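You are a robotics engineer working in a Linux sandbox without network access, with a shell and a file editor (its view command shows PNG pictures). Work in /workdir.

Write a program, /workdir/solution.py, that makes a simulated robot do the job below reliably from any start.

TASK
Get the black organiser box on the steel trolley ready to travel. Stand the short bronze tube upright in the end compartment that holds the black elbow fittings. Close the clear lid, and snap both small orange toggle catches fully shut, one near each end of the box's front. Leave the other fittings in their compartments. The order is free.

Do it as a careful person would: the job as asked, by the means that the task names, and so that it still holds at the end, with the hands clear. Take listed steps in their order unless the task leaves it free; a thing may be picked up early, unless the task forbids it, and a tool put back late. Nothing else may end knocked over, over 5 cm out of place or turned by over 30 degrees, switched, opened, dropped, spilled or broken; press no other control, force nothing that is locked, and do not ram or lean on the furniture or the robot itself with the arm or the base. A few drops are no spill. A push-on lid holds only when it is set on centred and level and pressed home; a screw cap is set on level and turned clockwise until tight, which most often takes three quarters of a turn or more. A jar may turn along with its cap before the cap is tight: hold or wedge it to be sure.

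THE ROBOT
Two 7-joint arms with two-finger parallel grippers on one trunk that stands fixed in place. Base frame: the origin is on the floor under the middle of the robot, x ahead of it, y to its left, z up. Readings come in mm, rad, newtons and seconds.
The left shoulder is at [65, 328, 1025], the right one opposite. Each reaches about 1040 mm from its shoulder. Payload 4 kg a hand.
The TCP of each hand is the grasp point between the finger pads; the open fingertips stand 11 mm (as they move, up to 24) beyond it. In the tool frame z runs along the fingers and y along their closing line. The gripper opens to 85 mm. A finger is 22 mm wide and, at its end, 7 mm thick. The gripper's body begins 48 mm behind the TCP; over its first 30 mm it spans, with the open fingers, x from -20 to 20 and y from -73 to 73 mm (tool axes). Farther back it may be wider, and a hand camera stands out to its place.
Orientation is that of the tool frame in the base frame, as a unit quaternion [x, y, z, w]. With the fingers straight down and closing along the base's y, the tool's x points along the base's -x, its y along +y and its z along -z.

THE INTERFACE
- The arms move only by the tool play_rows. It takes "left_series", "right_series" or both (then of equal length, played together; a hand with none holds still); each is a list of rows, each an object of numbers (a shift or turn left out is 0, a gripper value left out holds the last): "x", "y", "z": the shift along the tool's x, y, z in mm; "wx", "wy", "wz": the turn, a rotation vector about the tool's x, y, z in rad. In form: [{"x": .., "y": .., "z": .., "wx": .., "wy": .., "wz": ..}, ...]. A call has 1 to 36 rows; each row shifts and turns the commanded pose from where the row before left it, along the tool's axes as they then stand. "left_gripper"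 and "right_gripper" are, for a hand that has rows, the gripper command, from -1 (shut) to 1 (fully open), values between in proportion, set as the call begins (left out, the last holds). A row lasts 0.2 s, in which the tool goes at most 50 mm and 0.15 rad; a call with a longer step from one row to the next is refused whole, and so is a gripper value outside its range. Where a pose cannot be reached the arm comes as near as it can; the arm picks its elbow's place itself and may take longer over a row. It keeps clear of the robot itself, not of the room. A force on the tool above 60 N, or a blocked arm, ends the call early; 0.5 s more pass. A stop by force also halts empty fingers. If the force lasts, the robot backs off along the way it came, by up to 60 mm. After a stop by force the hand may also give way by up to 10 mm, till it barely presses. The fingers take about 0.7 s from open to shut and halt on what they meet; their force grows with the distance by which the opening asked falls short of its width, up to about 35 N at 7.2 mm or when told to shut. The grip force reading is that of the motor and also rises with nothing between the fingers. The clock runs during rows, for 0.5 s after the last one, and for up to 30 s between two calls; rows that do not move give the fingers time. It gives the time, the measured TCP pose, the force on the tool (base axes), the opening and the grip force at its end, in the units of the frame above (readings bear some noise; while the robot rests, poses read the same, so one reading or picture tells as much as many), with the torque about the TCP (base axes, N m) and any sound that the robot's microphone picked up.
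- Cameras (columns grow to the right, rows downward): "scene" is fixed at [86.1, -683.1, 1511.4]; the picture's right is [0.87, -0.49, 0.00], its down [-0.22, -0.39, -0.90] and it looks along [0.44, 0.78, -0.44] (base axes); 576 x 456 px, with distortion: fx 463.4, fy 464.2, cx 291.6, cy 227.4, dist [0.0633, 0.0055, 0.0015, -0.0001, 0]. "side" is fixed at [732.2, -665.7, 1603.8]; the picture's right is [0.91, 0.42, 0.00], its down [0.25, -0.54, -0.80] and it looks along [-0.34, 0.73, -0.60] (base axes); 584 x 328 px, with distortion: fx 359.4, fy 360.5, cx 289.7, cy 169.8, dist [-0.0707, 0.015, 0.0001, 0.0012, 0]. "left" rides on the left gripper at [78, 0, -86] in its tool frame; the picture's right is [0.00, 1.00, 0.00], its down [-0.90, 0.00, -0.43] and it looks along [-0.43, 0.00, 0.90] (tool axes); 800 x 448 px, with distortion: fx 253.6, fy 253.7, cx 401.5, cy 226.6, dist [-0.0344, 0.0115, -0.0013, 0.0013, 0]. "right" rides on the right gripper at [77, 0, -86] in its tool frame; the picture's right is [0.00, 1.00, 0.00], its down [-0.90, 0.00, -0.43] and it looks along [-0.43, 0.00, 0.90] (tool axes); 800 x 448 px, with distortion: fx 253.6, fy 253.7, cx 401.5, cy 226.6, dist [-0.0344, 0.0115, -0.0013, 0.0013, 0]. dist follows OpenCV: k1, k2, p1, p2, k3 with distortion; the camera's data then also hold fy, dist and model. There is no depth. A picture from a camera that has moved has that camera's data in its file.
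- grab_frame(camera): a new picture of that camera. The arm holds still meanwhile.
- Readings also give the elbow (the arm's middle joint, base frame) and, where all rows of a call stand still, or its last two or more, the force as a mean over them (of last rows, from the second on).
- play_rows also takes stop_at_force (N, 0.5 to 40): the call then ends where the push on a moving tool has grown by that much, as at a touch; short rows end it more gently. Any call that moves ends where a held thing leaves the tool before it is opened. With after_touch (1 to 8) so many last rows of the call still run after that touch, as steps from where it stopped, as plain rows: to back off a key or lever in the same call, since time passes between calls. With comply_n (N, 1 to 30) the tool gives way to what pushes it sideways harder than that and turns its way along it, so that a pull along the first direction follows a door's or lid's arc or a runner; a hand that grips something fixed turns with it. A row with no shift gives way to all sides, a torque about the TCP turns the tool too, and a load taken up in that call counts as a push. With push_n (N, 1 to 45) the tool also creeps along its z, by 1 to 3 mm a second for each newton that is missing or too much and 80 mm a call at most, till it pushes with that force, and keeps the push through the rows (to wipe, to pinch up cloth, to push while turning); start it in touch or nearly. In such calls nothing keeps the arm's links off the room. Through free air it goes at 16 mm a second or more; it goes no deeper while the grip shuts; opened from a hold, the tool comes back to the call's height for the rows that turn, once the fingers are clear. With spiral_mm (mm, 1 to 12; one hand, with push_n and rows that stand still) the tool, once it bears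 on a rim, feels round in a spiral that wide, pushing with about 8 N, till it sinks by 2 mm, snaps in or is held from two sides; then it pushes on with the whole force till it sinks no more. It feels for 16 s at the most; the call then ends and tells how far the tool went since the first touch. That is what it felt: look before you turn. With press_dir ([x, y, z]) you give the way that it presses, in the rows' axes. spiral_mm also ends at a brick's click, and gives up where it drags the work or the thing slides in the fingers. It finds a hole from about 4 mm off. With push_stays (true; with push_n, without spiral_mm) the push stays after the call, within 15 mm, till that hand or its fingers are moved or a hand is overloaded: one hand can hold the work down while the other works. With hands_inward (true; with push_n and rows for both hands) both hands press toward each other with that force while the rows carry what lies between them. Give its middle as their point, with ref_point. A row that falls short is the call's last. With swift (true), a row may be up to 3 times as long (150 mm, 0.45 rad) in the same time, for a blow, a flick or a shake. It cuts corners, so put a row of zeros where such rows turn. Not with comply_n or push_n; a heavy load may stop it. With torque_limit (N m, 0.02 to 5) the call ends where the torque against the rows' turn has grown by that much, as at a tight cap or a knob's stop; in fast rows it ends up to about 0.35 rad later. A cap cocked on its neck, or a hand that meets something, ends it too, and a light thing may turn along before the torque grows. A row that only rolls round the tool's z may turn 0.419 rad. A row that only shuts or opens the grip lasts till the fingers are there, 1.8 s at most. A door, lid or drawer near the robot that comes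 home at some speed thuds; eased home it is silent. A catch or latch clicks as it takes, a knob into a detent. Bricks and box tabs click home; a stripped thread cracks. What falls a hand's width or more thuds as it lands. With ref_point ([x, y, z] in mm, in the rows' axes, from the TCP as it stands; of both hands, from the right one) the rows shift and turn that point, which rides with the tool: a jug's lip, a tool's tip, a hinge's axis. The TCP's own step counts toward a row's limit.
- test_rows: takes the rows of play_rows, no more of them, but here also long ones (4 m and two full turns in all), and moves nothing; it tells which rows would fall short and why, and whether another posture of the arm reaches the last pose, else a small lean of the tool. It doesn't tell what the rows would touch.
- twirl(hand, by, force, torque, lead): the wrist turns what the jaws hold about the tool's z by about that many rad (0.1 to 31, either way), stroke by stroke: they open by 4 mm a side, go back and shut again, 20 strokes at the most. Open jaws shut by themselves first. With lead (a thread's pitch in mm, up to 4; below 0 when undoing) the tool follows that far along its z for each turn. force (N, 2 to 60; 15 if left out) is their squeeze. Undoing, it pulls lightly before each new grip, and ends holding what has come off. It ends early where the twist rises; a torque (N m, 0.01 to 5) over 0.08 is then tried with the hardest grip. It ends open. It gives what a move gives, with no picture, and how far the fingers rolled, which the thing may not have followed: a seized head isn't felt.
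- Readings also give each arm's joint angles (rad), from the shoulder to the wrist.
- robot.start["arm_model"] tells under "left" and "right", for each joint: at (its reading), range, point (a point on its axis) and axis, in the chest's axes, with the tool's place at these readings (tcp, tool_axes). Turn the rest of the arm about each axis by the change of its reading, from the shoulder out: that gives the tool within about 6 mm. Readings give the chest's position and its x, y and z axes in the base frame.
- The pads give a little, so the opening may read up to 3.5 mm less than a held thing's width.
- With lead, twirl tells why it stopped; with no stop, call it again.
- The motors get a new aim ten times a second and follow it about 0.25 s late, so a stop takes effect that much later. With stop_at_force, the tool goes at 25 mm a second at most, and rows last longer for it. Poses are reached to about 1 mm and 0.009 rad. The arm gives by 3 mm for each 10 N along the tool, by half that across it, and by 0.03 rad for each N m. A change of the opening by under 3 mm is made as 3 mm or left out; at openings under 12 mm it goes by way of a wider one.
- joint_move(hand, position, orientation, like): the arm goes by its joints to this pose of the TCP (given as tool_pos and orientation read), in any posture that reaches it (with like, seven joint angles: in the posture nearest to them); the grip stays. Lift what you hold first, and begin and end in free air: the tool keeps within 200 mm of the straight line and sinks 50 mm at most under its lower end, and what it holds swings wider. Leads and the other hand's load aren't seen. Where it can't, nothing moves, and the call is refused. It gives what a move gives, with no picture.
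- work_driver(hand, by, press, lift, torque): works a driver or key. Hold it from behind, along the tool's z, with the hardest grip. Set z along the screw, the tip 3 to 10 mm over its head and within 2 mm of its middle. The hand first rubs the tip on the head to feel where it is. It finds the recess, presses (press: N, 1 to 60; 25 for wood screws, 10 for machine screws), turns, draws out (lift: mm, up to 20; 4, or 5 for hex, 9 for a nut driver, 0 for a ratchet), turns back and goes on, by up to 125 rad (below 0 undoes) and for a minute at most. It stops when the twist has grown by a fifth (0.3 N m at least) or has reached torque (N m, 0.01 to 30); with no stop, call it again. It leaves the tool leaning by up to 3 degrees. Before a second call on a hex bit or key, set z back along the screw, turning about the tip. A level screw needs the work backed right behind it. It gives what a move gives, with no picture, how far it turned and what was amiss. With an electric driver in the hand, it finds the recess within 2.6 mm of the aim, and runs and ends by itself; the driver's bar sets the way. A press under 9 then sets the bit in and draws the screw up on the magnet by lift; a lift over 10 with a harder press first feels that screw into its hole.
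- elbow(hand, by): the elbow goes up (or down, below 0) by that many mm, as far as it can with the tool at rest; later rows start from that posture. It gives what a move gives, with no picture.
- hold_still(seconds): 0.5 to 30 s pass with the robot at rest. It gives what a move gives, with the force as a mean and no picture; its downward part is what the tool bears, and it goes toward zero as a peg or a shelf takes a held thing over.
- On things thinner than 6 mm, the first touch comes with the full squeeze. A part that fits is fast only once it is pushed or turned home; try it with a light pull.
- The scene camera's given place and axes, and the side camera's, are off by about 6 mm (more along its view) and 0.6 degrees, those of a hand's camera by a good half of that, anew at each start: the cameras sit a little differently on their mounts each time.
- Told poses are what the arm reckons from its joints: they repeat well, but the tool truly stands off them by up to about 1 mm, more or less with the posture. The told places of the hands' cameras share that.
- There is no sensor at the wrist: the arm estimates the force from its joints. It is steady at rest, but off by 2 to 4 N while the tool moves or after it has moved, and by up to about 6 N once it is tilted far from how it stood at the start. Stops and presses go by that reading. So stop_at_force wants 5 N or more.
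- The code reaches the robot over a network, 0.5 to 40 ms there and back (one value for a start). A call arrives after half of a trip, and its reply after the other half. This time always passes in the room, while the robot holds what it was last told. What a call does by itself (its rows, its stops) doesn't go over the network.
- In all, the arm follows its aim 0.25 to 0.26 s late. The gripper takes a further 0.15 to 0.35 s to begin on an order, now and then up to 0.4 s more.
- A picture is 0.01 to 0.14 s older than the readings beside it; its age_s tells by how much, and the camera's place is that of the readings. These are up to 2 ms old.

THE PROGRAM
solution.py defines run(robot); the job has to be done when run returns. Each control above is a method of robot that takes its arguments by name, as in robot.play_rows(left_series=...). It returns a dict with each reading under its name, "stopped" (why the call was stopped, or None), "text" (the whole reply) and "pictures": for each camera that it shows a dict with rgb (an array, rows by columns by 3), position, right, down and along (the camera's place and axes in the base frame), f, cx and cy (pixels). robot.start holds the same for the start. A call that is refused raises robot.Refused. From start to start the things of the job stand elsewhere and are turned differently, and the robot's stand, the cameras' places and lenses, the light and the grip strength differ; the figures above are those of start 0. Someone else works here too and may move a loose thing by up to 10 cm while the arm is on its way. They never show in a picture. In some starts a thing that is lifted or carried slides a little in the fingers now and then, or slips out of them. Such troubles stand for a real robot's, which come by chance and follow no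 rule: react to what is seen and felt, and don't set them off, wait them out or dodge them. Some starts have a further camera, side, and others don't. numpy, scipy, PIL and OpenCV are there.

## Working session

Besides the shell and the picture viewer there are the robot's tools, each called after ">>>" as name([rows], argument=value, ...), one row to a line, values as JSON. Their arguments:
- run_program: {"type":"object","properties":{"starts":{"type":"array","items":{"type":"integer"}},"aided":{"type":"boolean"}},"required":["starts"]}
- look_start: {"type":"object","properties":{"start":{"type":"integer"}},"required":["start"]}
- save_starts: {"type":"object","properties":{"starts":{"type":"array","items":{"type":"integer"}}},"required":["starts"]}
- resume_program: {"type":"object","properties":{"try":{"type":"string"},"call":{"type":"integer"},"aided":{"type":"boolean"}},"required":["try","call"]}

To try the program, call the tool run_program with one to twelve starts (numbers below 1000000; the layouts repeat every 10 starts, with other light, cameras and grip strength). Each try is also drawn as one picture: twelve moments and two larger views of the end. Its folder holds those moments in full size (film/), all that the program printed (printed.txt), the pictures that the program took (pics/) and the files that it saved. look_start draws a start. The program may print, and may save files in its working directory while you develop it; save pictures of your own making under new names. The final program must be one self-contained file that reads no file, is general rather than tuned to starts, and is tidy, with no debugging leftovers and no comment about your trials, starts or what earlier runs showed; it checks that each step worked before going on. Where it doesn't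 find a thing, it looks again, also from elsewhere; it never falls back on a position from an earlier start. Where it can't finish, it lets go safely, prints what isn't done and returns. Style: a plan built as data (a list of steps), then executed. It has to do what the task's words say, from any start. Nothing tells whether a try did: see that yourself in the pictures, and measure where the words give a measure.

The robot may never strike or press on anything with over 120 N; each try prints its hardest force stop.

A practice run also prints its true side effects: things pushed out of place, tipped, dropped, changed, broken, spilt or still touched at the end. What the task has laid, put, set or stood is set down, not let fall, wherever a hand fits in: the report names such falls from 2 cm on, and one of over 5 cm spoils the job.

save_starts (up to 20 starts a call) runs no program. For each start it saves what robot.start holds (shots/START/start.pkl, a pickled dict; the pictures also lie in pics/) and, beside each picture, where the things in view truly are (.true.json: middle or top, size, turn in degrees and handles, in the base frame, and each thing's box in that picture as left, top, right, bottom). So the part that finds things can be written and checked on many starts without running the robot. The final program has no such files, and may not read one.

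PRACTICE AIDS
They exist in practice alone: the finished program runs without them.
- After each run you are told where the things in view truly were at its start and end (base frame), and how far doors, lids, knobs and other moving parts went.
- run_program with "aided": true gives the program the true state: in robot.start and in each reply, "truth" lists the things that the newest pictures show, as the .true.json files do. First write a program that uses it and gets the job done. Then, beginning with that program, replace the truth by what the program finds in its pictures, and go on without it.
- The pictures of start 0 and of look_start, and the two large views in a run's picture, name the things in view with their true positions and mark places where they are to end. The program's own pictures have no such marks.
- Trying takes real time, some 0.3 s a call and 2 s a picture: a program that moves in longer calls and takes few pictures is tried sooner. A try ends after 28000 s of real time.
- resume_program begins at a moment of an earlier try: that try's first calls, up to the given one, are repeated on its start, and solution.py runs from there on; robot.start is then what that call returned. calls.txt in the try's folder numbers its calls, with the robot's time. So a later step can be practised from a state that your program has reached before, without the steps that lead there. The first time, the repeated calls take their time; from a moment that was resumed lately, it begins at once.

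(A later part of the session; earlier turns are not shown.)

>>> run_program(starts=[100,101,102,103,104])

```text
start 100: the program ran to its end; ended at 262 s after 141 calls; force stops 0; side effects: none; picture: runs/016_start100/film.png
truly, at the start (base frame, mm): bronze bush middle [595.0, 235.0, 931.0], turned 154.0 degrees; organiser box front compartment top [586.0, -230.0, 924.0], turned 0.0 degrees; organiser box lid middle [675.0, -120.0, 1076.0], turned to 75.0 degrees (shut 0.0, open 100.0); near organiser catch middle [459.0, -245.0, 957.0], turned to 45.0 degrees (shut 0.0, open 70.0); far organiser catch middle [459.0, 5.0, 957.0], turned to 45.0 degrees (shut 0.0, open 70.0); six millimetre elbow fitting middle [507.0, -249.0, 932.0], turned -4.0 degrees; six millimetre elbow fitting middle [508.0, -210.0, 932.0], turned 0.0 degrees; six millimetre elbow fitting middle [548.0, -209.0, 932.0], turned 1.0 degrees; six millimetre elbow fitting middle [587.0, -249.0, 932.0], turned 0.0 degrees; slot nut middle [511.0, -154.0, 928.0], turned -5.0 degrees; slot nut middle [541.0, -153.0, 928.0], turned 4.0 degrees; slot nut middle [571.0, -153.0, 928.0], turned 0.0 degrees; organiser box middle [579.0, -120.0, 942.0], turned 0.0 degrees; six millimetre elbow fitting middle [663.0, -251.0, 932.0], turned -2.0 degrees; slot nut middle [630.0, -154.0, 928.0], turned -3.0 degrees; six millimetre push-in fitting middle [509.0, -44.0, 938.0], turned 2.0 degrees
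truly, at the end (base frame, mm): bronze bush middle [625.0, -216.0, 935.0], turned 95.0 degrees; organiser box front compartment top [588.0, -228.0, 924.0], turned 0.0 degrees; organiser box lid middle [588.0, -118.0, 973.0], turned to -0.0 degrees (shut 0.0, open 100.0); near organiser catch middle [472.0, -243.0, 970.0], turned to 0.0 degrees (shut 0.0, open 70.0); far organiser catch middle [472.0, 7.0, 970.0], turned to 0.0 degrees (shut 0.0, open 70.0); six millimetre elbow fitting middle [510.0, -247.0, 932.0], turned -4.0 degrees; six millimetre elbow fitting middle [510.0, -208.0, 932.0], turned 1.0 degrees; six millimetre elbow fitting middle [550.0, -207.0, 932.0], turned 1.0 degrees; six millimetre elbow fitting middle [589.0, -247.0, 932.0], turned 0.0 degrees; slot nut middle [513.0, -152.0, 928.0], turned -5.0 degrees; slot nut middle [543.0, -151.0, 928.0], turned 5.0 degrees; slot nut middle [573.0, -151.0, 928.0], turned 0.0 degrees; organiser box middle [581.0, -118.0, 942.0], turned 0.0 degrees; six millimetre elbow fitting middle [666.0, -248.0, 932.0], turned -2.0 degrees; slot nut middle [632.0, -152.0, 928.0], turned -3.0 degrees; six millimetre push-in fitting middle [511.0, -42.0, 938.0], turned 2.0 degrees
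truly, parts that move: organiser box lid turns from 0 (shut) to 100 (open) degrees: 75 at the start, -0 to 75 on the way, -0 at the end; near organiser catch turns from 0 (shut) to 70 (open) degrees: 45 at the start, 0 to 45.1 on the way, 0 at the end; far organiser catch turns from 0 (shut) to 70 (open) degrees: 45 at the start, 0 to 45.1 on the way, 0 at the end
find the compartment with the elbows: done
stand the tube in it: done
close the lid: done
snap the right catch: done
snap the left catch: done

start 101: the program ran to its end; ended at 262 s after 141 calls; force stops 0; side effects: none; picture: runs/016_start101/film.png
truly, at the start (base frame, mm): bronze bush middle [541.0, 224.0, 931.0], turned 135.0 degrees; organiser box front compartment top [561.0, -100.0, 924.0], turned -6.0 degrees; organiser box lid middle [662.0, -1.0, 1076.0], turned to 75.0 degrees (shut 0.0, open 100.0); near organiser catch middle [433.0, -101.0, 957.0], turned to 45.0 degrees (shut 0.0, open 70.0); far organiser catch middle [461.0, 147.0, 957.0], turned to 45.0 degrees (shut 0.0, open 70.0); six millimetre elbow fitting middle [481.0, -111.0, 932.0], turned -10.0 degrees; six millimetre push-in fitting middle [505.0, 93.0, 938.0], turned -5.0 degrees; six millimetre elbow fitting middle [560.0, -120.0, 932.0], turned -7.0 degrees; six millimetre elbow fitting middle [485.0, -72.0, 932.0], turned -6.0 degrees; six millimetre elbow fitting middle [526.0, -76.0, 932.0], turned -5.0 degrees; six millimetre push-in fitting middle [556.0, 86.0, 938.0], turned -6.0 degrees; six millimetre push-in fitting middle [581.0, 85.0, 938.0], turned -8.0 degrees; six millimetre elbow fitting middle [636.0, -129.0, 932.0], turned -8.0 degrees; six millimetre push-in fitting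 middle [607.0, 80.0, 938.0], turned -8.0 degrees; slot nut middle [495.0, -17.0, 928.0], turned -11.0 degrees; slot nut middle [525.0, -19.0, 928.0], turned -2.0 degrees
truly, at the end (base frame, mm): bronze bush middle [602.0, -93.0, 935.0], turned 49.0 degrees; organiser box front compartment top [563.0, -100.0, 924.0], turned -6.0 degrees; organiser box lid middle [574.0, 9.0, 973.0], turned to -0.0 degrees (shut 0.0, open 100.0); near organiser catch middle [446.0, -103.0, 970.0], turned to 0.0 degrees (shut 0.0, open 70.0); far organiser catch middle [472.0, 146.0, 970.0], turned to 0.0 degrees (shut 0.0, open 70.0); six millimetre elbow fitting middle [483.0, -111.0, 932.0], turned -10.0 degrees; six millimetre elbow fitting middle [562.0, -119.0, 932.0], turned -6.0 degrees; six millimetre elbow fitting middle [487.0, -72.0, 932.0], turned -5.0 degrees; six millimetre elbow fitting middle [527.0, -76.0, 932.0], turned -5.0 degrees; six millimetre elbow fitting middle [638.0, -128.0, 932.0], turned -8.0 degrees; slot nut middle [496.0, -17.0, 928.0], turned -11.0 degrees; slot nut middle [526.0, -19.0, 928.0], turned -1.0 degrees; slot nut middle [556.0, -22.0, 928.0], turned -6.0 degrees; slot nut middle [615.0, -29.0, 928.0], turned -9.0 degrees; organiser box middle [567.0, 10.0, 942.0], turned -6.0 degrees
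truly, parts that move: organiser box lid turns from 0 (shut) to 100 (open) degrees: 75 at the start, -0 to 75 on the way, -0 at the end; near organiser catch turns from 0 (shut) to 70 (open) degrees: 45 at the start, 0 to 45.1 on the way, 0 at the end; far organiser catch turns from 0 (shut) to 70 (open) degrees: 45 at the start, 0 to 45.1 on the way, 0 at the end
find the compartment with the elbows: done
stand the tube in it: done
close the lid: done
snap the right catch: done
snap the left catch: done

start 102: the program ran to its end; ended at 263 s after 142 calls; force stops 0; side effects: none; picture: runs/016_start102/film.png
truly, at the start (base frame, mm): bronze bush middle [601.0, 309.0, 931.0], turned 139.0 degrees; organiser box front compartment top [597.0, -180.0, 924.0], turned 0.0 degrees; organiser box lid middle [686.0, -70.0, 1076.0], turned to 75.0 degrees (shut 0.0, open 100.0); near organiser catch middle [470.0, -195.0, 957.0], turned to 45.0 degrees (shut 0.0, open 70.0); far organiser catch middle [470.0, 55.0, 957.0], turned to 45.0 degrees (shut 0.0, open 70.0); six millimetre elbow fitting middle [518.0, -199.0, 932.0], turned -4.0 degrees; six millimetre elbow fitting middle [519.0, -160.0, 932.0], turned 0.0 degrees; six millimetre elbow fitting middle [559.0, -159.0, 932.0], turned 1.0 degrees; six millimetre elbow fitting middle [598.0, -199.0, 932.0], turned 0.0 degrees; slot nut middle [522.0, -104.0, 928.0], turned -5.0 degrees; slot nut middle [552.0, -103.0, 928.0], turned 4.0 degrees; slot nut middle [582.0, -103.0, 928.0], turned 0.0 degrees; six millimetre elbow fitting middle [674.0, -201.0, 932.0], turned -2.0 degrees; organiser box middle [590.0, -70.0, 942.0], turned 0.0 degrees; slot nut middle [641.0, -104.0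, 928.0], turned -3.0 degrees; six millimetre push-in fitting middle [520.0, 6.0, 938.0], turned 2.0 degrees
truly, at the end (base frame, mm): bronze bush middle [636.0, -168.0, 935.0], turned 116.0 degrees; organiser box front compartment top [600.0, -181.0, 924.0], turned 0.0 degrees; organiser box lid middle [600.0, -71.0, 973.0], turned to -0.0 degrees (shut 0.0, open 100.0); near organiser catch middle [484.0, -195.0, 970.0], turned to 0.0 degrees (shut 0.0, open 70.0); far organiser catch middle [484.0, 55.0, 970.0], turned to 0.0 degrees (shut 0.0, open 70.0); six millimetre elbow fitting middle [521.0, -200.0, 932.0], turned -4.0 degrees; six millimetre elbow fitting middle [522.0, -160.0, 932.0], turned 0.0 degrees; six millimetre elbow fitting middle [562.0, -160.0, 932.0], turned 1.0 degrees; six millimetre elbow fitting middle [600.0, -200.0, 932.0], turned 0.0 degrees; slot nut middle [525.0, -104.0, 928.0], turned -5.0 degrees; slot nut middle [555.0, -104.0, 928.0], turned 4.0 degrees; slot nut middle [585.0, -104.0, 928.0], turned 0.0 degrees; six millimetre elbow fitting middle [677.0, -201.0, 932.0], turned -2.0 degrees; organiser box middle [593.0, -71.0, 942.0], turned 0.0 degrees; slot nut middle [644.0, -105.0, 928.0], turned -3.0 degrees; six millimetre push-in fitting middle [523.0, 6.0, 938.0], turned 1.0 degrees
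truly, parts that move: organiser box lid turns from 0 (shut) to 100 (open) degrees: 75 at the start, -0 to 75 on the way, -0 at the end; near organiser catch turns from 0 (shut) to 70 (open) degrees: 45 at the start, -0 to 45.1 on the way, 0 at the end; far organiser catch turns from 0 (shut) to 70 (open) degrees: 45 at the start, -0 to 45.2 on the way, 0 at the end
find the compartment with the elbows: done
stand the tube in it: done
close the lid: done
snap the right catch: done
snap the left catch: done

start 103: the program ran to its end; ended at 310 s after 177 calls; force stops 0; side effects: none; picture: runs/016_start103/film.png
truly, at the start (base frame, mm): bronze bush middle [568.0, 205.0, 931.0], turned -116.0 degrees; organiser box front compartment top [584.0, -180.0, 924.0], turned 0.0 degrees; organiser box lid middle [673.0, -70.0, 1076.0], turned to 75.0 degrees (shut 0.0, open 100.0); near organiser catch middle [457.0, -195.0, 957.0], turned to 45.0 degrees (shut 0.0, open 70.0); far organiser catch middle [457.0, 55.0, 957.0], turned to 45.0 degrees (shut 0.0, open 70.0); six millimetre elbow fitting middle [505.0, -199.0, 932.0], turned -4.0 degrees; six millimetre elbow fitting middle [506.0, -160.0, 932.0], turned 0.0 degrees; six millimetre elbow fitting middle [546.0, -159.0, 932.0], turned 1.0 degrees; six millimetre elbow fitting middle [585.0, -199.0, 932.0], turned 0.0 degrees; slot nut middle [509.0, -104.0, 928.0], turned -5.0 degrees; slot nut middle [539.0, -103.0, 928.0], turned 4.0 degrees; slot nut middle [569.0, -103.0, 928.0], turned 0.0 degrees; six millimetre elbow fitting middle [661.0, -201.0, 932.0], turned -2.0 degrees; organiser box middle [577.0, -70.0, 942.0], turned 0.0 degrees; slot nut middle [628.0, -104.0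, 928.0], turned -3.0 degrees; six millimetre push-in fitting middle [507.0, 6.0, 938.0], turned 2.0 degrees
truly, at the end (base frame, mm): bronze bush middle [621.0, -168.0, 935.0], turned -145.0 degrees; organiser box front compartment top [585.0, -180.0, 924.0], turned 0.0 degrees; organiser box lid middle [586.0, -70.0, 973.0], turned to -0.0 degrees (shut 0.0, open 100.0); near organiser catch middle [470.0, -194.0, 970.0], turned to 0.0 degrees (shut 0.0, open 70.0); far organiser catch middle [470.0, 56.0, 970.0], turned to 0.0 degrees (shut 0.0, open 70.0); six millimetre elbow fitting middle [507.0, -199.0, 932.0], turned -4.0 degrees; six millimetre elbow fitting middle [508.0, -160.0, 932.0], turned 0.0 degrees; six millimetre elbow fitting middle [548.0, -159.0, 932.0], turned 1.0 degrees; six millimetre elbow fitting middle [586.0, -199.0, 932.0], turned 0.0 degrees; slot nut middle [511.0, -104.0, 928.0], turned -5.0 degrees; slot nut middle [541.0, -103.0, 928.0], turned 4.0 degrees; slot nut middle [571.0, -103.0, 928.0], turned 0.0 degrees; six millimetre elbow fitting middle [663.0, -200.0, 932.0], turned -2.0 degrees; organiser box middle [579.0, -70.0, 942.0], turned 0.0 degrees; slot nut middle [630.0, -104.0, 928.0], turned -3.0 degrees; six millimetre push-in fitting middle [509.0, 7.0, 938.0], turned 2.0 degrees
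truly, parts that move: organiser box lid turns from 0 (shut) to 100 (open) degrees: 75 at the start, -0 to 75 on the way, -0 at the end; near organiser catch turns from 0 (shut) to 70 (open) degrees: 45 at the start, -0 to 45.1 on the way, 0 at the end; far organiser catch turns from 0 (shut) to 70 (open) degrees: 45 at the start, -0 to 45.2 on the way, 0 at the end
find the compartment with the elbows: done
stand the tube in it: stopped in row 4 (right hand): the held thing left the tool; the commanded pose is now the measured one
stand the tube in it: done
close the lid: done
snap the right catch: done
snap the left catch: done

start 104: the program ran to its end; ended at 294 s after 164 calls; force stops 0; side effects: none; picture: runs/016_start104/film.png
truly, at the start (base frame, mm): bronze bush middle [498.0, 178.0, 931.0], turned 174.0 degrees; organiser box front compartment top [584.0, -144.0, 924.0], turned -2.0 degrees; organiser box lid middle [678.0, -38.0, 1076.0], turned to 75.0 degrees (shut 0.0, open 100.0); near organiser catch middle [457.0, -153.0, 957.0], turned to 45.0 degrees (shut 0.0, open 70.0); far organiser catch middle [468.0, 96.0, 957.0], turned to 45.0 degrees (shut 0.0, open 70.0); six millimetre elbow fitting middle [505.0, -160.0, 932.0], turned -6.0 degrees; six millimetre elbow fitting middle [507.0, -120.0, 932.0], turned -2.0 degrees; six millimetre elbow fitting middle [584.0, -163.0, 932.0], turned -3.0 degrees; six millimetre elbow fitting middle [547.0, -122.0, 932.0], turned -2.0 degrees; slot nut middle [513.0, -65.0, 928.0], turned -7.0 degrees; six millimetre push-in fitting middle [516.0, 45.0, 938.0], turned -1.0 degrees; slot nut middle [543.0, -65.0, 928.0], turned 2.0 degrees; six millimetre elbow fitting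 middle [661.0, -168.0, 932.0], turned -4.0 degrees; slot nut middle [573.0, -66.0, 928.0], turned -3.0 degrees; six millimetre push-in fitting middle [567.0, 41.0, 938.0], turned -2.0 degrees; six millimetre push-in fitting middle [592.0, 42.0, 938.0], turned -4.0 degrees
truly, at the end (base frame, mm): bronze bush middle [625.0, -133.0, 935.0], turned -158.0 degrees; organiser box front compartment top [587.0, -143.0, 924.0], turned -2.0 degrees; organiser box lid middle [591.0, -33.0, 973.0], turned to -0.0 degrees (shut 0.0, open 100.0); near organiser catch middle [471.0, -153.0, 970.0], turned to 0.0 degrees (shut 0.0, open 70.0); far organiser catch middle [480.0, 96.0, 970.0], turned to 0.0 degrees (shut 0.0, open 70.0); six millimetre elbow fitting middle [508.0, -159.0, 932.0], turned -6.0 degrees; six millimetre elbow fitting middle [510.0, -120.0, 932.0], turned -2.0 degrees; six millimetre elbow fitting middle [587.0, -162.0, 932.0], turned -2.0 degrees; six millimetre elbow fitting middle [550.0, -121.0, 932.0], turned -1.0 degrees; slot nut middle [515.0, -64.0, 928.0], turned -7.0 degrees; slot nut middle [545.0, -64.0, 928.0], turned 2.0 degrees; six millimetre elbow fitting middle [664.0, -167.0, 932.0], turned -4.0 degrees; slot nut middle [575.0, -65.0, 928.0], turned -2.0 degrees; organiser box middle [584.0, -33.0, 942.0], turned -2.0 degrees; slot nut middle [635.0, -69.0, 928.0], turned -5.0 degrees; six millimetre push-in fitting middle [517.0, 46.0, 938.0], turned -1.0 degrees
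truly, parts that move: organiser box lid turns from 0 (shut) to 100 (open) degrees: 75 at the start, -0 to 75 on the way, -0 at the end; near organiser catch turns from 0 (shut) to 70 (open) degrees: 45 at the start, -0 to 45.1 on the way, 0 at the end; far organiser catch turns from 0 (shut) to 70 (open) degrees: 45 at the start, -0 to 45.1 on the way, 0 at the end
find the compartment with the elbows: done
stand the tube in it: the tube is no longer where it was seen
stand the tube in it: done
close the lid: done
snap the right catch: done
snap the left catch: done
```

View /workdir/runs/016_start103/film.png

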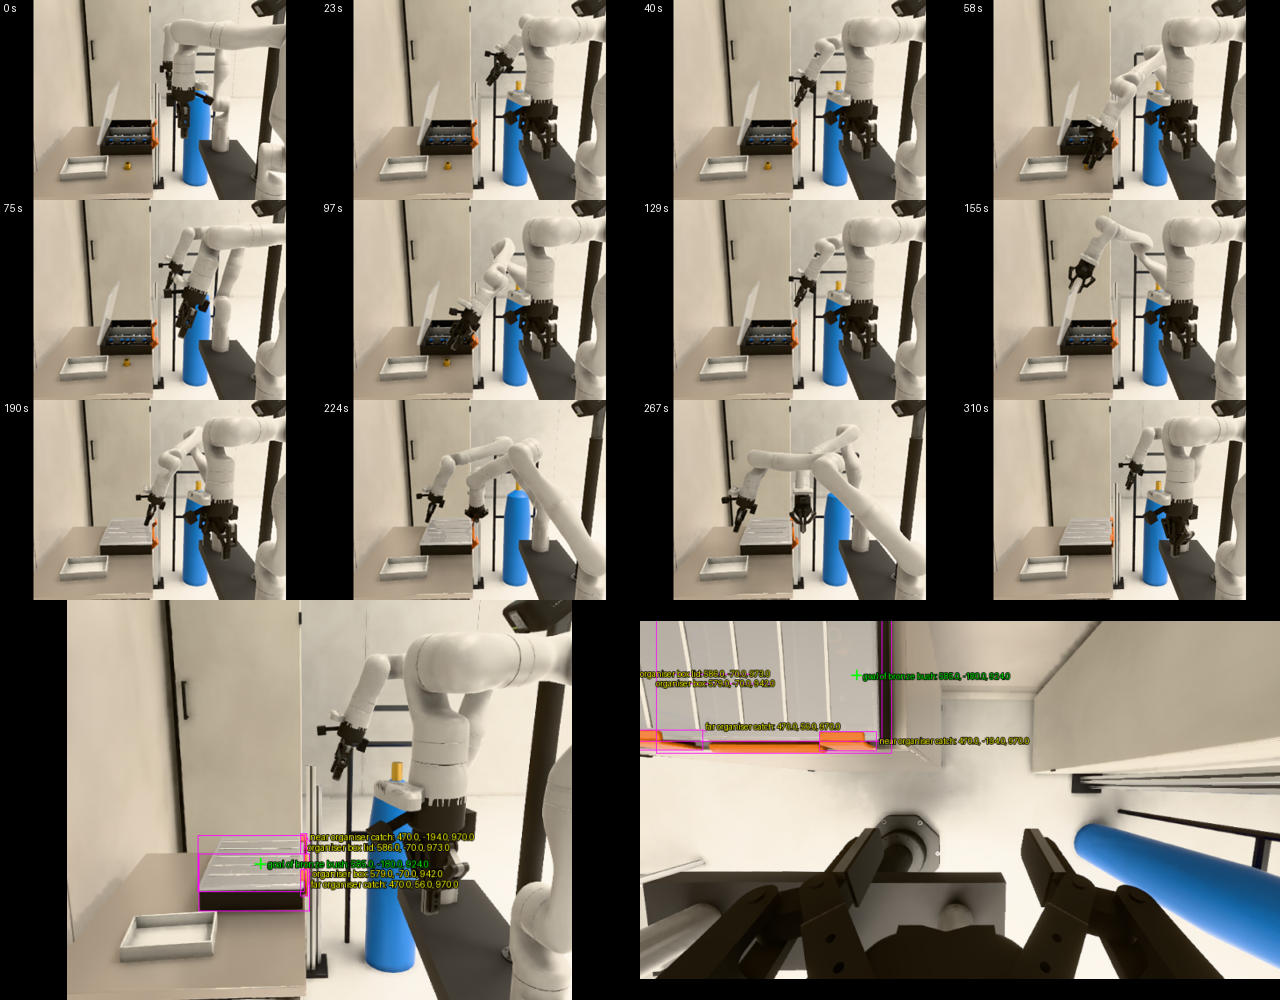

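```bash
cd /workdir && cmp clean.py solution.py && cp solution.py solution_v3.py && cp -r src src_v3 && ls runs/016_start103 runs/016_start103/pics | head -20
```

```text
runs/016_start103:
calls.txt
film
film.png
pics
printed.txt
solution.py

runs/016_start103/pics:
000_left.json
000_left.png
000_right.json
000_right.png
000_scene.json
000_scene.png
000_side.json
000_side.png
009_right.json
009_right.png
011_right.json
```

```bash
cd /workdir; ls; wc -l solution.py; cmp solution.py solution_v3.py && echo same
```

```text
build.sh
cam.py
clean.py
dims.pkl
dv.py
exp1.py
exp2.py
exp3.py
exp4.py
exp5.py
exp6.py
fitdev.py
kin.py
layouts.pkl
lg.sh
lib.py
lib2.py
mont.py
o.txt
pics
pr.sh
runs
shots
solution.py
solution_v3.py
src
src_v1
src_v2
src_v3
start0
t1.py
t10.py
t11.py
t12.py
t13.py
t14.py
t15.py
t2.py
t3.py
t4.py
t5.py
t6.py
t7.py
t8.py
t9.py
truth.py
v1.py
v2.py
v3.py
v4.py
vis.py
1007 solution.py
same
```

```bash
cd /workdir; sed -n 1,520p solution.py
```

```text
"""Get the organiser box ready to travel: tube in with the elbows, lid closed, both catches snapped.

Lengths are in mm and angles in degrees. The box frame has its origin under the middle of the box,
x toward the hinge, y to the left and z up. Sides are -1 for the right end and +1 for the left.
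"""
import itertools
from collections import namedtuple
from contextlib import suppress

import cv2
import numpy as np
from scipy.ndimage import binary_fill_holes, map_coordinates
from scipy.optimize import least_squares
from scipy.spatial import ConvexHull, cKDTree
from scipy.spatial.transform import Rotation

RIGHT, LEFT = -1, 1
HANDS = {RIGHT: 'right', LEFT: 'left'}
UP = np.array([0., 0., 1.])

# The organiser, as (x, y, z) extents in its own frame; catch and lid parts about their pivots.
BODY = (-109.8, 108.9), (-164.4, 164.4), (0, 44.1)
HANDLE = (-123.1, -113.3), (-76.3, 76.3), (20.9, 39.8)
CATCH_PLATE = (-13.6, -10.8), (-26.9, 26.9), (-13.4, 35.2)
CATCH_HOOK = (-13.9, 0.4), (-27.9, 27.9), (31.9, 34.9)
CATCH_X, CATCH_Y, CATCH_Z = -106, 125, 30
LID = (-223, 0), (-165, 165), (0, 13)
HINGE = np.array([112., 0., 46.])
LID_TOP, FLOOR, DIVIDER_Y = 60, 4, 54.5

# The tube: a flange at its foot and a narrower barrel.
TUBE_HEIGHT, FLANGE_HEIGHT = 22, 3
FLANGE_RADIUS, BARREL_RADIUS, BORE_RADIUS = 14.7, 10, 6

FINGER_WIDTH = 22


class Trouble(Exception):
    """Something did not go as planned; the message says what."""


# ---------------------------------------------------------------------------------------- geometry

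def turn(axis, degrees):
    return Rotation.from_euler(axis, degrees, degrees=True).as_matrix()


def heading(yaw):
    return turn('z', yaw)[:, 0]


def bearing(vector):
    return np.degrees(np.arctan2(vector[1], vector[0]))


def angle_between(axes, other):
    return np.degrees(Rotation.from_matrix(axes.T @ other).magnitude())


def aim(yaw, tilt, roll=0):
    """Tool axes with the fingers leaning from straight down toward the heading yaw, camera ahead."""
    return turn('z', yaw) @ turn('y', -tilt) @ np.diag([1., -1., -1.]) @ turn('z', roll)


def finger_reach(opening):
    """How far the fingertips stand beyond the TCP; they swing forward on their links as they close."""
    return np.sqrt(57.5 ** 2 - (opening / 2 - 5.7) ** 2) - 33


def tips_at(point, axes, opening=0):
    """The tool pose that puts the middle between the fingertips on a point."""
    return point - finger_reach(opening) * axes[:, 2], axes


def shifted(pose, shift):
    return pose[0] + shift, pose[1]


def corners(extents):
    return np.array(list(itertools.product(*extents)), float)


def filled(extents, spacing=5):
    return corners([np.linspace(a, b, int(np.ceil((b - a) / spacing)) + 1) for a, b in extents])


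def hand_balls(opening):
    """The gripper as balls (x, y, z, radius) about the middle between its fingertips."""
    balls = [(0, 0, -95, 24), (0, 0, -140, 42), (0, 0, -200, 48), (0, 0, -270, 52)]
    pad = [(7, 3.5, z, 4) for z in (-4, -12, -20, -28, -36)]
    links = [(13, 7.5, -45, 7), (13, 4, -60, 7), (6, 15, -42, 6), (9, 25.5, -51, 6), (6, 28, -66, 9)]
    for side in (-1, 1):
        balls += [(x, side * (opening / 2 + out), z, r) for wide, out, z, r in pad + links for x in (-wide, 0, wide)]
        balls += [(0, side * 48, -92, 21), (76, side * 15, -122, 25)]
    return np.array(balls)


def clearance(obstacles, pose, opening):
    """The least gap between the gripper at this pose and a tree of obstacle points."""
    place, axes = pose
    balls = hand_balls(opening)
    centres = place + (balls[:, :3] + (0, 0, finger_reach(opening))) @ axes.T
    return np.min(obstacles.query(centres)[0] - balls[:, 3])


class Box:
    """The organiser's pose and shape. The state is x, y, z, yaw and the angles of the two catches."""

    def __init__(self, state):
        self.state = np.array(state, float)
        self.origin, self.yaw = self.state[:3], self.state[3]
        self.axes = turn('z', self.yaw)
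        self.catch = {RIGHT: self.state[4], LEFT: self.state[5]}

    def world(self, points):
        return self.origin + np.asarray(points, float) @ self.axes.T

    def at(self, x, y, z):
        return self.world((x, y, z))

    def local(self, points):
        return (points - self.origin) @ self.axes

    def on_lid(self, angle, points):
        return self.world(HINGE + np.asarray(points, float) @ turn('y', angle).T)

    def on_catch(self, side, angle, points):
        return self.world(np.asarray(points, float) @ turn('y', -angle).T + (CATCH_X, side * CATCH_Y, CATCH_Z))

    def orange_parts(self, sample=corners):
        return [self.world(sample(HANDLE))] + [self.on_catch(side, self.catch[side], sample(part))
                                               for side in HANDS for part in (CATCH_PLATE, CATCH_HOOK)]

    def contains(self, point):
        x, y, _ = self.local(point)
        return abs(x) < BODY[0][1] and abs(y) < BODY[1][1]

    def solid_points(self, lid_angle):
        """Points on the walls, the dividers, the lid, the handle and the catches."""
        length, width, height = BODY
        walls = [((x, x), width, height) for x in length]
        walls += [(length, (y, y), height) for y in (*width, -DIVIDER_Y, DIVIDER_Y)]
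        return np.vstack([self.world(filled(wall)) for wall in walls] + self.orange_parts(filled)
                         + [self.on_lid(lid_angle, filled(LID))])


# ------------------------------------------------------------------------------------------ vision

FINGER_ROW = 245  # the fingers fill the hand camera's picture below this row


class View:
    """A hand camera picture. The mount is the camera's error of place and axes, in its own axes."""

    def __init__(self, picture, mount):
        self.picture = picture
        self.matrix = np.array([[picture['f'], 0, picture['cx']], [0, picture['fy'], picture['cy']], [0, 0, 1.]])
        self.distortion = np.array(picture['dist'], float)
        self.set_mount(mount)
        rgb = picture['rgb'].astype('f4')
        upper = rgb[:FINGER_ROW].reshape(-1, 3)
        white = np.median(upper[upper.mean(1) >= np.percentile(upper.mean(1), 45)], axis=0)
        red, green, blue = cv2.split(cv2.GaussianBlur(rgb * (200 / white), (0, 0), 0.7))
        self.grey, self.warmth = (red + green + blue) / 3, red - blue
        strong = (self.warmth > 0.5 * red) & (self.warmth > 30)
        reddish = green - blue < 0.59 * self.warmth
        self.orange, self.bronze = strong & reddish, strong & ~reddish & (green < red)
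        self.blue = (-self.warmth > 0.55 * blue) & (blue > 70)

    def set_mount(self, mount):
        told = np.array([self.picture[key] for key in ('right', 'down', 'along')]).T
        self.place = np.array(self.picture['position']) + told @ mount[:3]
        self.axes = told @ Rotation.from_rotvec(mount[3:], degrees=True).as_matrix()

    def project(self, points):
        seen = (points - self.place) @ self.axes
        seen[:, 2] = np.maximum(seen[:, 2], 0.3 * np.hypot(seen[:, 0], seen[:, 1]))
        return cv2.projectPoints(seen, np.zeros(3), np.zeros(3), self.matrix, self.distortion)[0][:, 0]

    def at_height(self, pixels, z):
        """Where the rays of these pixels meet the level z."""
        flat = cv2.undistortPoints(np.array(pixels, float).reshape(-1, 1, 2), self.matrix, self.distortion)[:, 0]
        rays = np.c_[flat, np.ones(len(flat))] @ self.axes.T
        return self.place + rays * ((z - self.place[2]) / np.minimum(rays[:, 2], -1e-3))[:, None]

    def draw(self, solids):
        """A mask of where these convex solids would show."""
        mask = np.zeros(self.grey.shape, 'u1')
        for solid in solids:
            cv2.fillConvexPoly(mask, cv2.convexHull(np.round(16 * self.project(solid)).astype('i4')), 1, shift=4)
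        return mask

    def shows(self, pixels):
        return np.all((pixels > 3) & (pixels < (self.grey.shape[1] - 4, FINGER_ROW)), axis=1)

    def outline(self, solid, spacing):
        """Samples of a convex solid's outline: their weights on its corners, pixels and outward normals."""
        seen = (solid - self.place) @ self.axes
        hull = ConvexHull(seen[:, :2] / np.maximum(seen[:, 2:], 1)).vertices
        unit, weights, along = np.eye(len(solid)), [], []
        for a, b in zip(hull, np.roll(hull, -1)):
            for share in np.linspace(0, 1, int(np.linalg.norm(solid[a] - solid[b]) / spacing) + 2)[1:-1]:
                weights.append(unit[a] * (1 - share) + unit[b] * share)
                along.append(solid[b] - solid[a])
        weights = np.array(weights)
        pixels = self.project(weights @ solid)
        tangent = self.project(weights @ solid + 0.01 * np.array(along)) - pixels
        normals = tangent[:, ::-1] * (1, -1) / np.maximum(np.linalg.norm(tangent, axis=1), 1e-9)[:, None]
        keep = self.shows(pixels)
        return weights[keep], pixels[keep], normals[keep]


def sample(image, pixels):
    return map_coordinates(image.astype('f4'), [pixels[..., 1], pixels[..., 0]], order=1, mode='nearest')


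def blobs(mask, least):
    """The pixels (column, row) of each patch of a mask that is large enough, largest first."""
    _, labels, stats, _ = cv2.connectedComponentsWithStats(mask.astype('u1'))
    sizes = stats[:, cv2.CC_STAT_AREA]
    return [np.argwhere(labels == k)[:, ::-1] for k in np.argsort(-sizes) if k and sizes[k] >= least]


def overlap(mask, other):
    return np.count_nonzero(mask & other) / max(np.count_nonzero(mask | other), 1)


def guess_box(view, table=None):
    """A rough box from the bright orange patch that best passes for its handle, or None.

    The handle's known length gives the height of the trolley's top, if that is not known yet.
    """
    if not view.orange.any():
        return None
    bright = view.orange & (view.warmth > 0.5 * np.percentile(view.warmth[view.orange], 90))
    guesses = []
    for patch in blobs(bright, 100)[:5]:
        rays = view.at_height(patch, view.place[2] - 1) - view.place
        along = np.linalg.svd(rays - rays.mean(0), full_matrices=False)[2][0]
        drop = np.ptp(HANDLE[1]) / np.ptp(rays @ along) + 3 if table is None else view.place[2] - table - 35
        yaw = bearing(along * np.sign(along[1])) - 90
        origin = view.place + drop * rays.mean(0) - turn('z', yaw) @ (np.mean(HANDLE[0]), 0, 35)
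        guesses += [Box([*origin, yaw, *angles]) for angles in itertools.product(range(0, 70, 15), repeat=2)]
    matches = [overlap(view.draw(box.orange_parts()), view.orange) for box in guesses]
    return guesses[np.argmax(matches)] if max(matches, default=0) > 0.3 else None


def find_edges(view, solid, dark, reach):
    """The picture's edges within reach of a dark or orange solid's outline, and how many were sought."""
    weights, pixels, normals = view.outline(solid, 12 if dark else 6)
    offsets = np.arange(-reach - 2, reach + 2.1, 0.5)
    across = pixels[:, None] + offsets[None, :, None] * normals[:, None]
    grey, warmth, orange = (sample(image, across) for image in (view.grey, view.warmth, view.orange))
    inner, outer = np.s_[:, :-8], np.s_[:, 8:]
    if dark:
        profile, plausible = -grey, (grey[inner] < 70) & (grey[outer] > 85) & (warmth[outer] < 40)
    else:
        fades = (orange[outer] < 0.5) | (warmth[outer] < 0.5 * warmth[inner])
        profile, plausible = warmth, (orange[inner] > 0.5) & fades
    drop, offsets = profile[:, 3:-5] - profile[:, 5:-3], offsets[4:-4]
    score = plausible * drop * (1 - 0.5 * np.abs(offsets) / reach)
    best = np.clip(score.argmax(1), 1, len(offsets) - 2)
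    before, peak, after = (drop[np.arange(len(best)), best + k] for k in (-1, 0, 1))
    offset = offsets[best] + 0.25 * np.clip((after - before) / np.maximum(2 * peak - before - after, 1e-3), -2, 2)
    found = score.max(1) > 10
    return weights[found], (pixels + offset[:, None] * normals)[found], normals[found], len(found)


def fit_box(views, box, mount, calibrate=False, body=True):
    """Fit the box's outline to the pictures; with calibrate, also its height and the camera's mount.

    Returns the box, the mount and the share of the outline that lies on edges of the pictures.
    """
    loose = 1 if calibrate else 1e-3
    spread = np.r_[30, 30, 30 * loose, 10, 30, 30, loose * np.array([1.5, 1.5, 4, 0.18, 0.18, 0.18])]
    start, change = np.r_[box.state, mount], np.zeros(12)

    def pose(change):
        state = start + change * spread
        for view in views:
            view.set_mount(state[6:])
        model = Box(state[:6])
        return [model.world(corners(BODY))] * body + model.orange_parts()

    def misses(change):
        solids = pose(change)
        return np.concatenate([np.sum((view.project(weights @ solids[k]) - pixels) * normals, axis=1)
                               for view, k, weights, pixels, normals, _ in edges if len(pixels)] + [[]])

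    def costs(change):
        miss, scale = misses(change), reach / 4
        return np.r_[np.sign(miss) * scale * np.sqrt(np.log1p((miss / scale) ** 2)), change]

    for reach in (12, 8, 4, 3):
        edges = [(view, k, *find_edges(view, solid, body and k == 0, reach))
                 for k, solid in enumerate(pose(change)) for view in views]
        change = least_squares(costs, change, max_nfev=8).x
    support = np.sum(np.abs(misses(change)) < 1.5) / max(sum(edge[-1] for edge in edges), 1)
    state = start + change * spread
    return Box(state[:6]), state[6:], support


def lid_covers(view, box):
    """Whether the milky lid hides the dark inside of the box."""
    pixels = view.project(box.world(filled(((-90, 90), (-145, 145), (40, 40)), 10)))
    dark = sample(view.grey, pixels[view.shows(pixels)]) < 70
    return np.sum(dark) < 0.05 * len(dark)


def lid_angle(views, box):
    """The angle at which the open lid's outline lies best on colour edges."""
    def contrast(angle):
        steps = []
        for view in views:
            _, pixels, normals = view.outline(box.on_lid(angle, corners(LID)), 8)
            inner, outer = pixels - 2 * normals, pixels + 2 * normals
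            steps.append(np.clip(sample(view.warmth, outer) - sample(view.warmth, inner), -12, 12))
        return np.sum(np.concatenate(steps)) / max(sum(map(len, steps)), 1)

    return max(range(15, 106), key=contrast)


def elbow_side(view, box):
    """The end whose blue collars are seen edge-on, as those of lying elbows are, or None."""
    votes = dict.fromkeys(HANDS, 0)
    for patch in blobs(view.blue, 10):
        points = box.local(view.at_height(patch, box.origin[2] + 20))
        x, y, _ = points.mean(0)
        if abs(x) < BODY[0][1] and DIVIDER_Y < abs(y) < BODY[1][1]:
            narrow, wide = np.linalg.eigvalsh(np.cov(points[:, :2].T))
            votes[np.sign(y)] += 1 if wide > 3 * narrow else -1
    best = max(votes, key=votes.get)
    return best if votes[best] > max(votes[-best], 0) else None


def clutter(view, levels):
    """Points at these levels on the rays of all sharp edges, save the tube's: whatever may be in the way."""
    smooth = cv2.GaussianBlur(view.grey, (0, 0), 1)
    slope = np.hypot(cv2.Sobel(smooth, -1, 1, 0), cv2.Sobel(smooth, -1, 0, 1)) / 8
    sharp = (slope > 6) | view.blue
    for patch in blobs(view.bronze, 30):
        tube = cv2.fillConvexPoly(np.zeros(sharp.shape, 'u1'), cv2.convexHull(patch.astype('i4')), 1)
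        sharp &= cv2.dilate(tube, np.ones((21, 21), 'u1')) == 0
    pixels = np.argwhere(sharp[:FINGER_ROW])[:, ::-1]
    return np.vstack([view.at_height(pixels, z) for z in levels]) if len(pixels) else np.empty((0, 3))


Tube = namedtuple('Tube', 'middle axis')  # the axis points from the flange to the barrel's end

# The tube rests on its flange, on its head, or on its side with the flange's end raised.
RESTING_AXES = [UP, -UP] + [turn('z', yaw) @ turn('y', 100) @ UP for yaw in range(0, 360, 10)]


def tube_rims(tube, radius, *levels):
    """Points on circles round the tube's axis, at these levels over its base."""
    around = np.radians(np.arange(0, 360, 15))
    ring = radius * np.c_[np.cos(around), np.sin(around)] @ np.linalg.svd(tube.axis[None])[2][1:]
    return np.vstack([tube.middle + (level - TUBE_HEIGHT / 2) * tube.axis + ring for level in levels])


def tube_parts(tube):
    return [tube_rims(tube, FLANGE_RADIUS, 0, FLANGE_HEIGHT), tube_rims(tube, BARREL_RADIUS, 0, TUBE_HEIGHT)]


def off_upright(axis):
    return np.degrees(np.arccos(np.clip(axis[2], -1, 1)))


def centroid(mask):
    moments = cv2.moments(mask)
    return np.array([moments['m10'], moments['m01']]) / max(moments['m00'], 1)


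def fit_tube(view, box, patch, axis):
    """Place a tube with this axis so that it covers the patch; also gives how well it does."""
    level = box.origin[2] + TUBE_HEIGHT / 2
    level += FLOOR * box.contains(view.at_height(centroid(patch), level)[0])
    seen = view.at_height(centroid(patch), level)[0]
    tube = Tube(seen, axis)
    for _ in range(2):
        drawn = view.draw(tube_parts(tube))
        tube = Tube(tube.middle + seen - view.at_height(centroid(drawn), level)[0], axis)
    return tube, overlap(drawn, patch)


def bore_contrast(view, tube, patch):
    """How much duller the patch is where this tube would show its bore; 0 if that faces sideways."""
    facing = tube.axis @ (view.place - tube.middle) / np.linalg.norm(view.place - tube.middle)
    mouth = view.draw([tube_rims(tube, BORE_RADIUS, TUBE_HEIGHT if facing > 0 else 0)])
    if abs(facing) < 0.7 or not mouth.any():
        return 0
    shine = view.grey + view.warmth
    return 1 - shine[mouth > 0].mean() / shine[patch > 0].mean()


def tube_patch(view, box):
    """A mask of the bronze patch near the box that is most like the tube in size and shape, or None."""
    square = np.ones((5, 5), 'u1')
    best, likeness = None, 0.35
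    for pixels in blobs(cv2.morphologyEx(view.bronze.astype('u1'), cv2.MORPH_CLOSE, square), 50)[:8]:
        if pixels.min() == 0 or pixels[:, 0].max() == view.grey.shape[1] - 1:
            continue
        # The lit core and the shaded rim around it, cut off halfway between their colour and the ground's.
        warmth = view.warmth[pixels[:, 1], pixels[:, 0]]
        lit, core = np.percentile(warmth, 90), np.zeros(view.grey.shape, 'u1')
        core[pixels[:, 1], pixels[:, 0]] = warmth > 0.4 * lit
        near = cv2.dilate(core, square, iterations=2)
        excess = view.warmth - np.median(view.warmth[cv2.dilate(near, square) > near])
        patch = near & ~view.orange & (excess > np.maximum(0.48 * cv2.dilate(excess, square), 0.18 * lit))
        patch = binary_fill_holes(cv2.morphologyEx(patch, cv2.MORPH_CLOSE, square[:3, :3])).astype('u1')
        tube, match = fit_tube(view, box, patch, UP)
        if match > likeness and np.linalg.norm(tube.middle - box.origin) < 650:
            best, likeness = patch, match
    return best


def see_tube(views, box, axes=(UP,)):
    """The tube where the last view shows it, with that one of the axes which suits all views best; or None."""
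    patches = [tube_patch(view, box) for view in views]
    if any(patch is None for patch in patches):
        return None
    tubes, scores = [], np.zeros(len(axes))
    for view, patch in zip(views, patches):
        tubes, matches = zip(*(fit_tube(view, box, patch, axis) for axis in axes))
        scores += np.array(matches) + [0.5 * bore_contrast(view, tube, patch) for tube in tubes]
    return tubes[np.argmax(scores)]


# ------------------------------------------------------------------------------------------ motion

ROWS_PER_CALL = 36
STILL = {'x': 0.0}
BENT_ARM = [0, 0, 0, 1.7, 0, 1.1, 0]  # elbow up, and the wrist turned so that the camera is ahead
READY = {RIGHT: (np.array([380., -335., 1130.]), aim(0, 20)), LEFT: (np.array([380., 335., 1130.]), aim(0, 20))}
ASIDE = np.array([300., 480., 1130.]), aim(20, 0)


def poses_along(start, way, step, sweep=0.12):
    """Poses on straight lines from the start through the way, at most step mm and sweep rad apart."""
    poses = []
    for (place, axes), (goal, goal_axes) in zip([start, *way], way):
        rotation = Rotation.from_matrix(axes.T @ goal_axes).as_rotvec()
        count = int(max(np.linalg.norm(goal - place) / step, np.linalg.norm(rotation) / sweep)) + 1
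        poses += [(place + (goal - place) * share, axes @ Rotation.from_rotvec(rotation * share).as_matrix())
                  for share in np.arange(1, count + 1) / count]
    return poses


def rows_through(start, poses):
    rows = []
    for (place, axes), (goal, goal_axes) in zip([start, *poses], poses):
        change = np.r_[(goal - place) @ axes, Rotation.from_matrix(axes.T @ goal_axes).as_rotvec()]
        rows.append(dict(zip(('x', 'y', 'z', 'wx', 'wy', 'wz'), change.tolist())))
    return rows


class Arms:
    """Moves the hands through poses (place, axes), keeping track of what each was last told."""

    def __init__(self, robot):
        self.robot, self.reply = robot, robot.start
        self.told = {side: self.pose(side) for side in HANDS}

    def reading(self, side, name):
        return self.reply[f'{HANDS[side]}_{name}']

    def pose(self, side):
        axes = Rotation.from_quat(self.reading(side, 'orientation')).as_matrix()
        return np.array(self.reading(side, 'tool_pos'), float), axes

    def tips(self, side):
        place, axes = self.pose(side)
        return place + finger_reach(self.reading(side, 'opening')) * axes[:, 2]

    def heard(self, sound):
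        return any('heard' in line and sound in line for line in self.reply['text'].splitlines())

    def play(self, series, **options):
        """Play each hand's rows. Gives whether a touch that was asked for has ended them."""
        for first in range(0, max(map(len, series.values())), ROWS_PER_CALL):
            part = {f'{HANDS[side]}_series': rows[first:first + ROWS_PER_CALL] for side, rows in series.items()}
            self.reply = self.robot.play_rows(**part, **options)
            if self.reply['stopped']:
                self.told.update({side: self.pose(side) for side in series})
                if 'stop_at_force' in options and 'asked' in self.reply['stopped']:
                    return True
                raise Trouble(self.reply['stopped'])
        return False

    def move(self, side, way, step=30, touch=None, exact=True):
        """Go through the poses and come to rest. Gives whether a force of touch N ended it early.

        Without exact the hand may end off its aim, as when it presses on something, and the aim stands.
        """
        rows = rows_through(self.told[side], poses_along(self.told[side], way, step)) + [STILL] * 2
        if self.play({side: rows}, **({'stop_at_force': touch} if touch else {})):
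            return True
        self.told[side] = self.pose(side) if exact else way[-1]
        if np.linalg.norm(self.told[side][0] - way[-1][0]) > 10:
            raise Trouble(f'the {HANDS[side]} hand fell short of its aim')
        return False

    def move_both(self, goals, count):
        """Take both loaded hands straight to their goals in the same number of rows."""
        series = {}
        for side, goal in goals.items():
            shift = goal[0] - self.told[side][0]
            poses = [shifted(self.told[side], shift * k / count) for k in range(1, count + 1)]
            series[side] = rows_through(self.told[side], poses) + [STILL] * 2
            self.told[side] = poses[-1]
        self.play(series)

    def grip(self, side, opening):
        self.play({side: [STILL]}, **{f'{HANDS[side]}_gripper': opening / 42.5 - 1})

    def reaches(self, side, way):
        rows = rows_through(self.told[side], way)
        return 'every row is in reach' in self.robot.test_rows(**{f'{HANDS[side]}_series': rows})['text']

    def make_ready(self, side):
```

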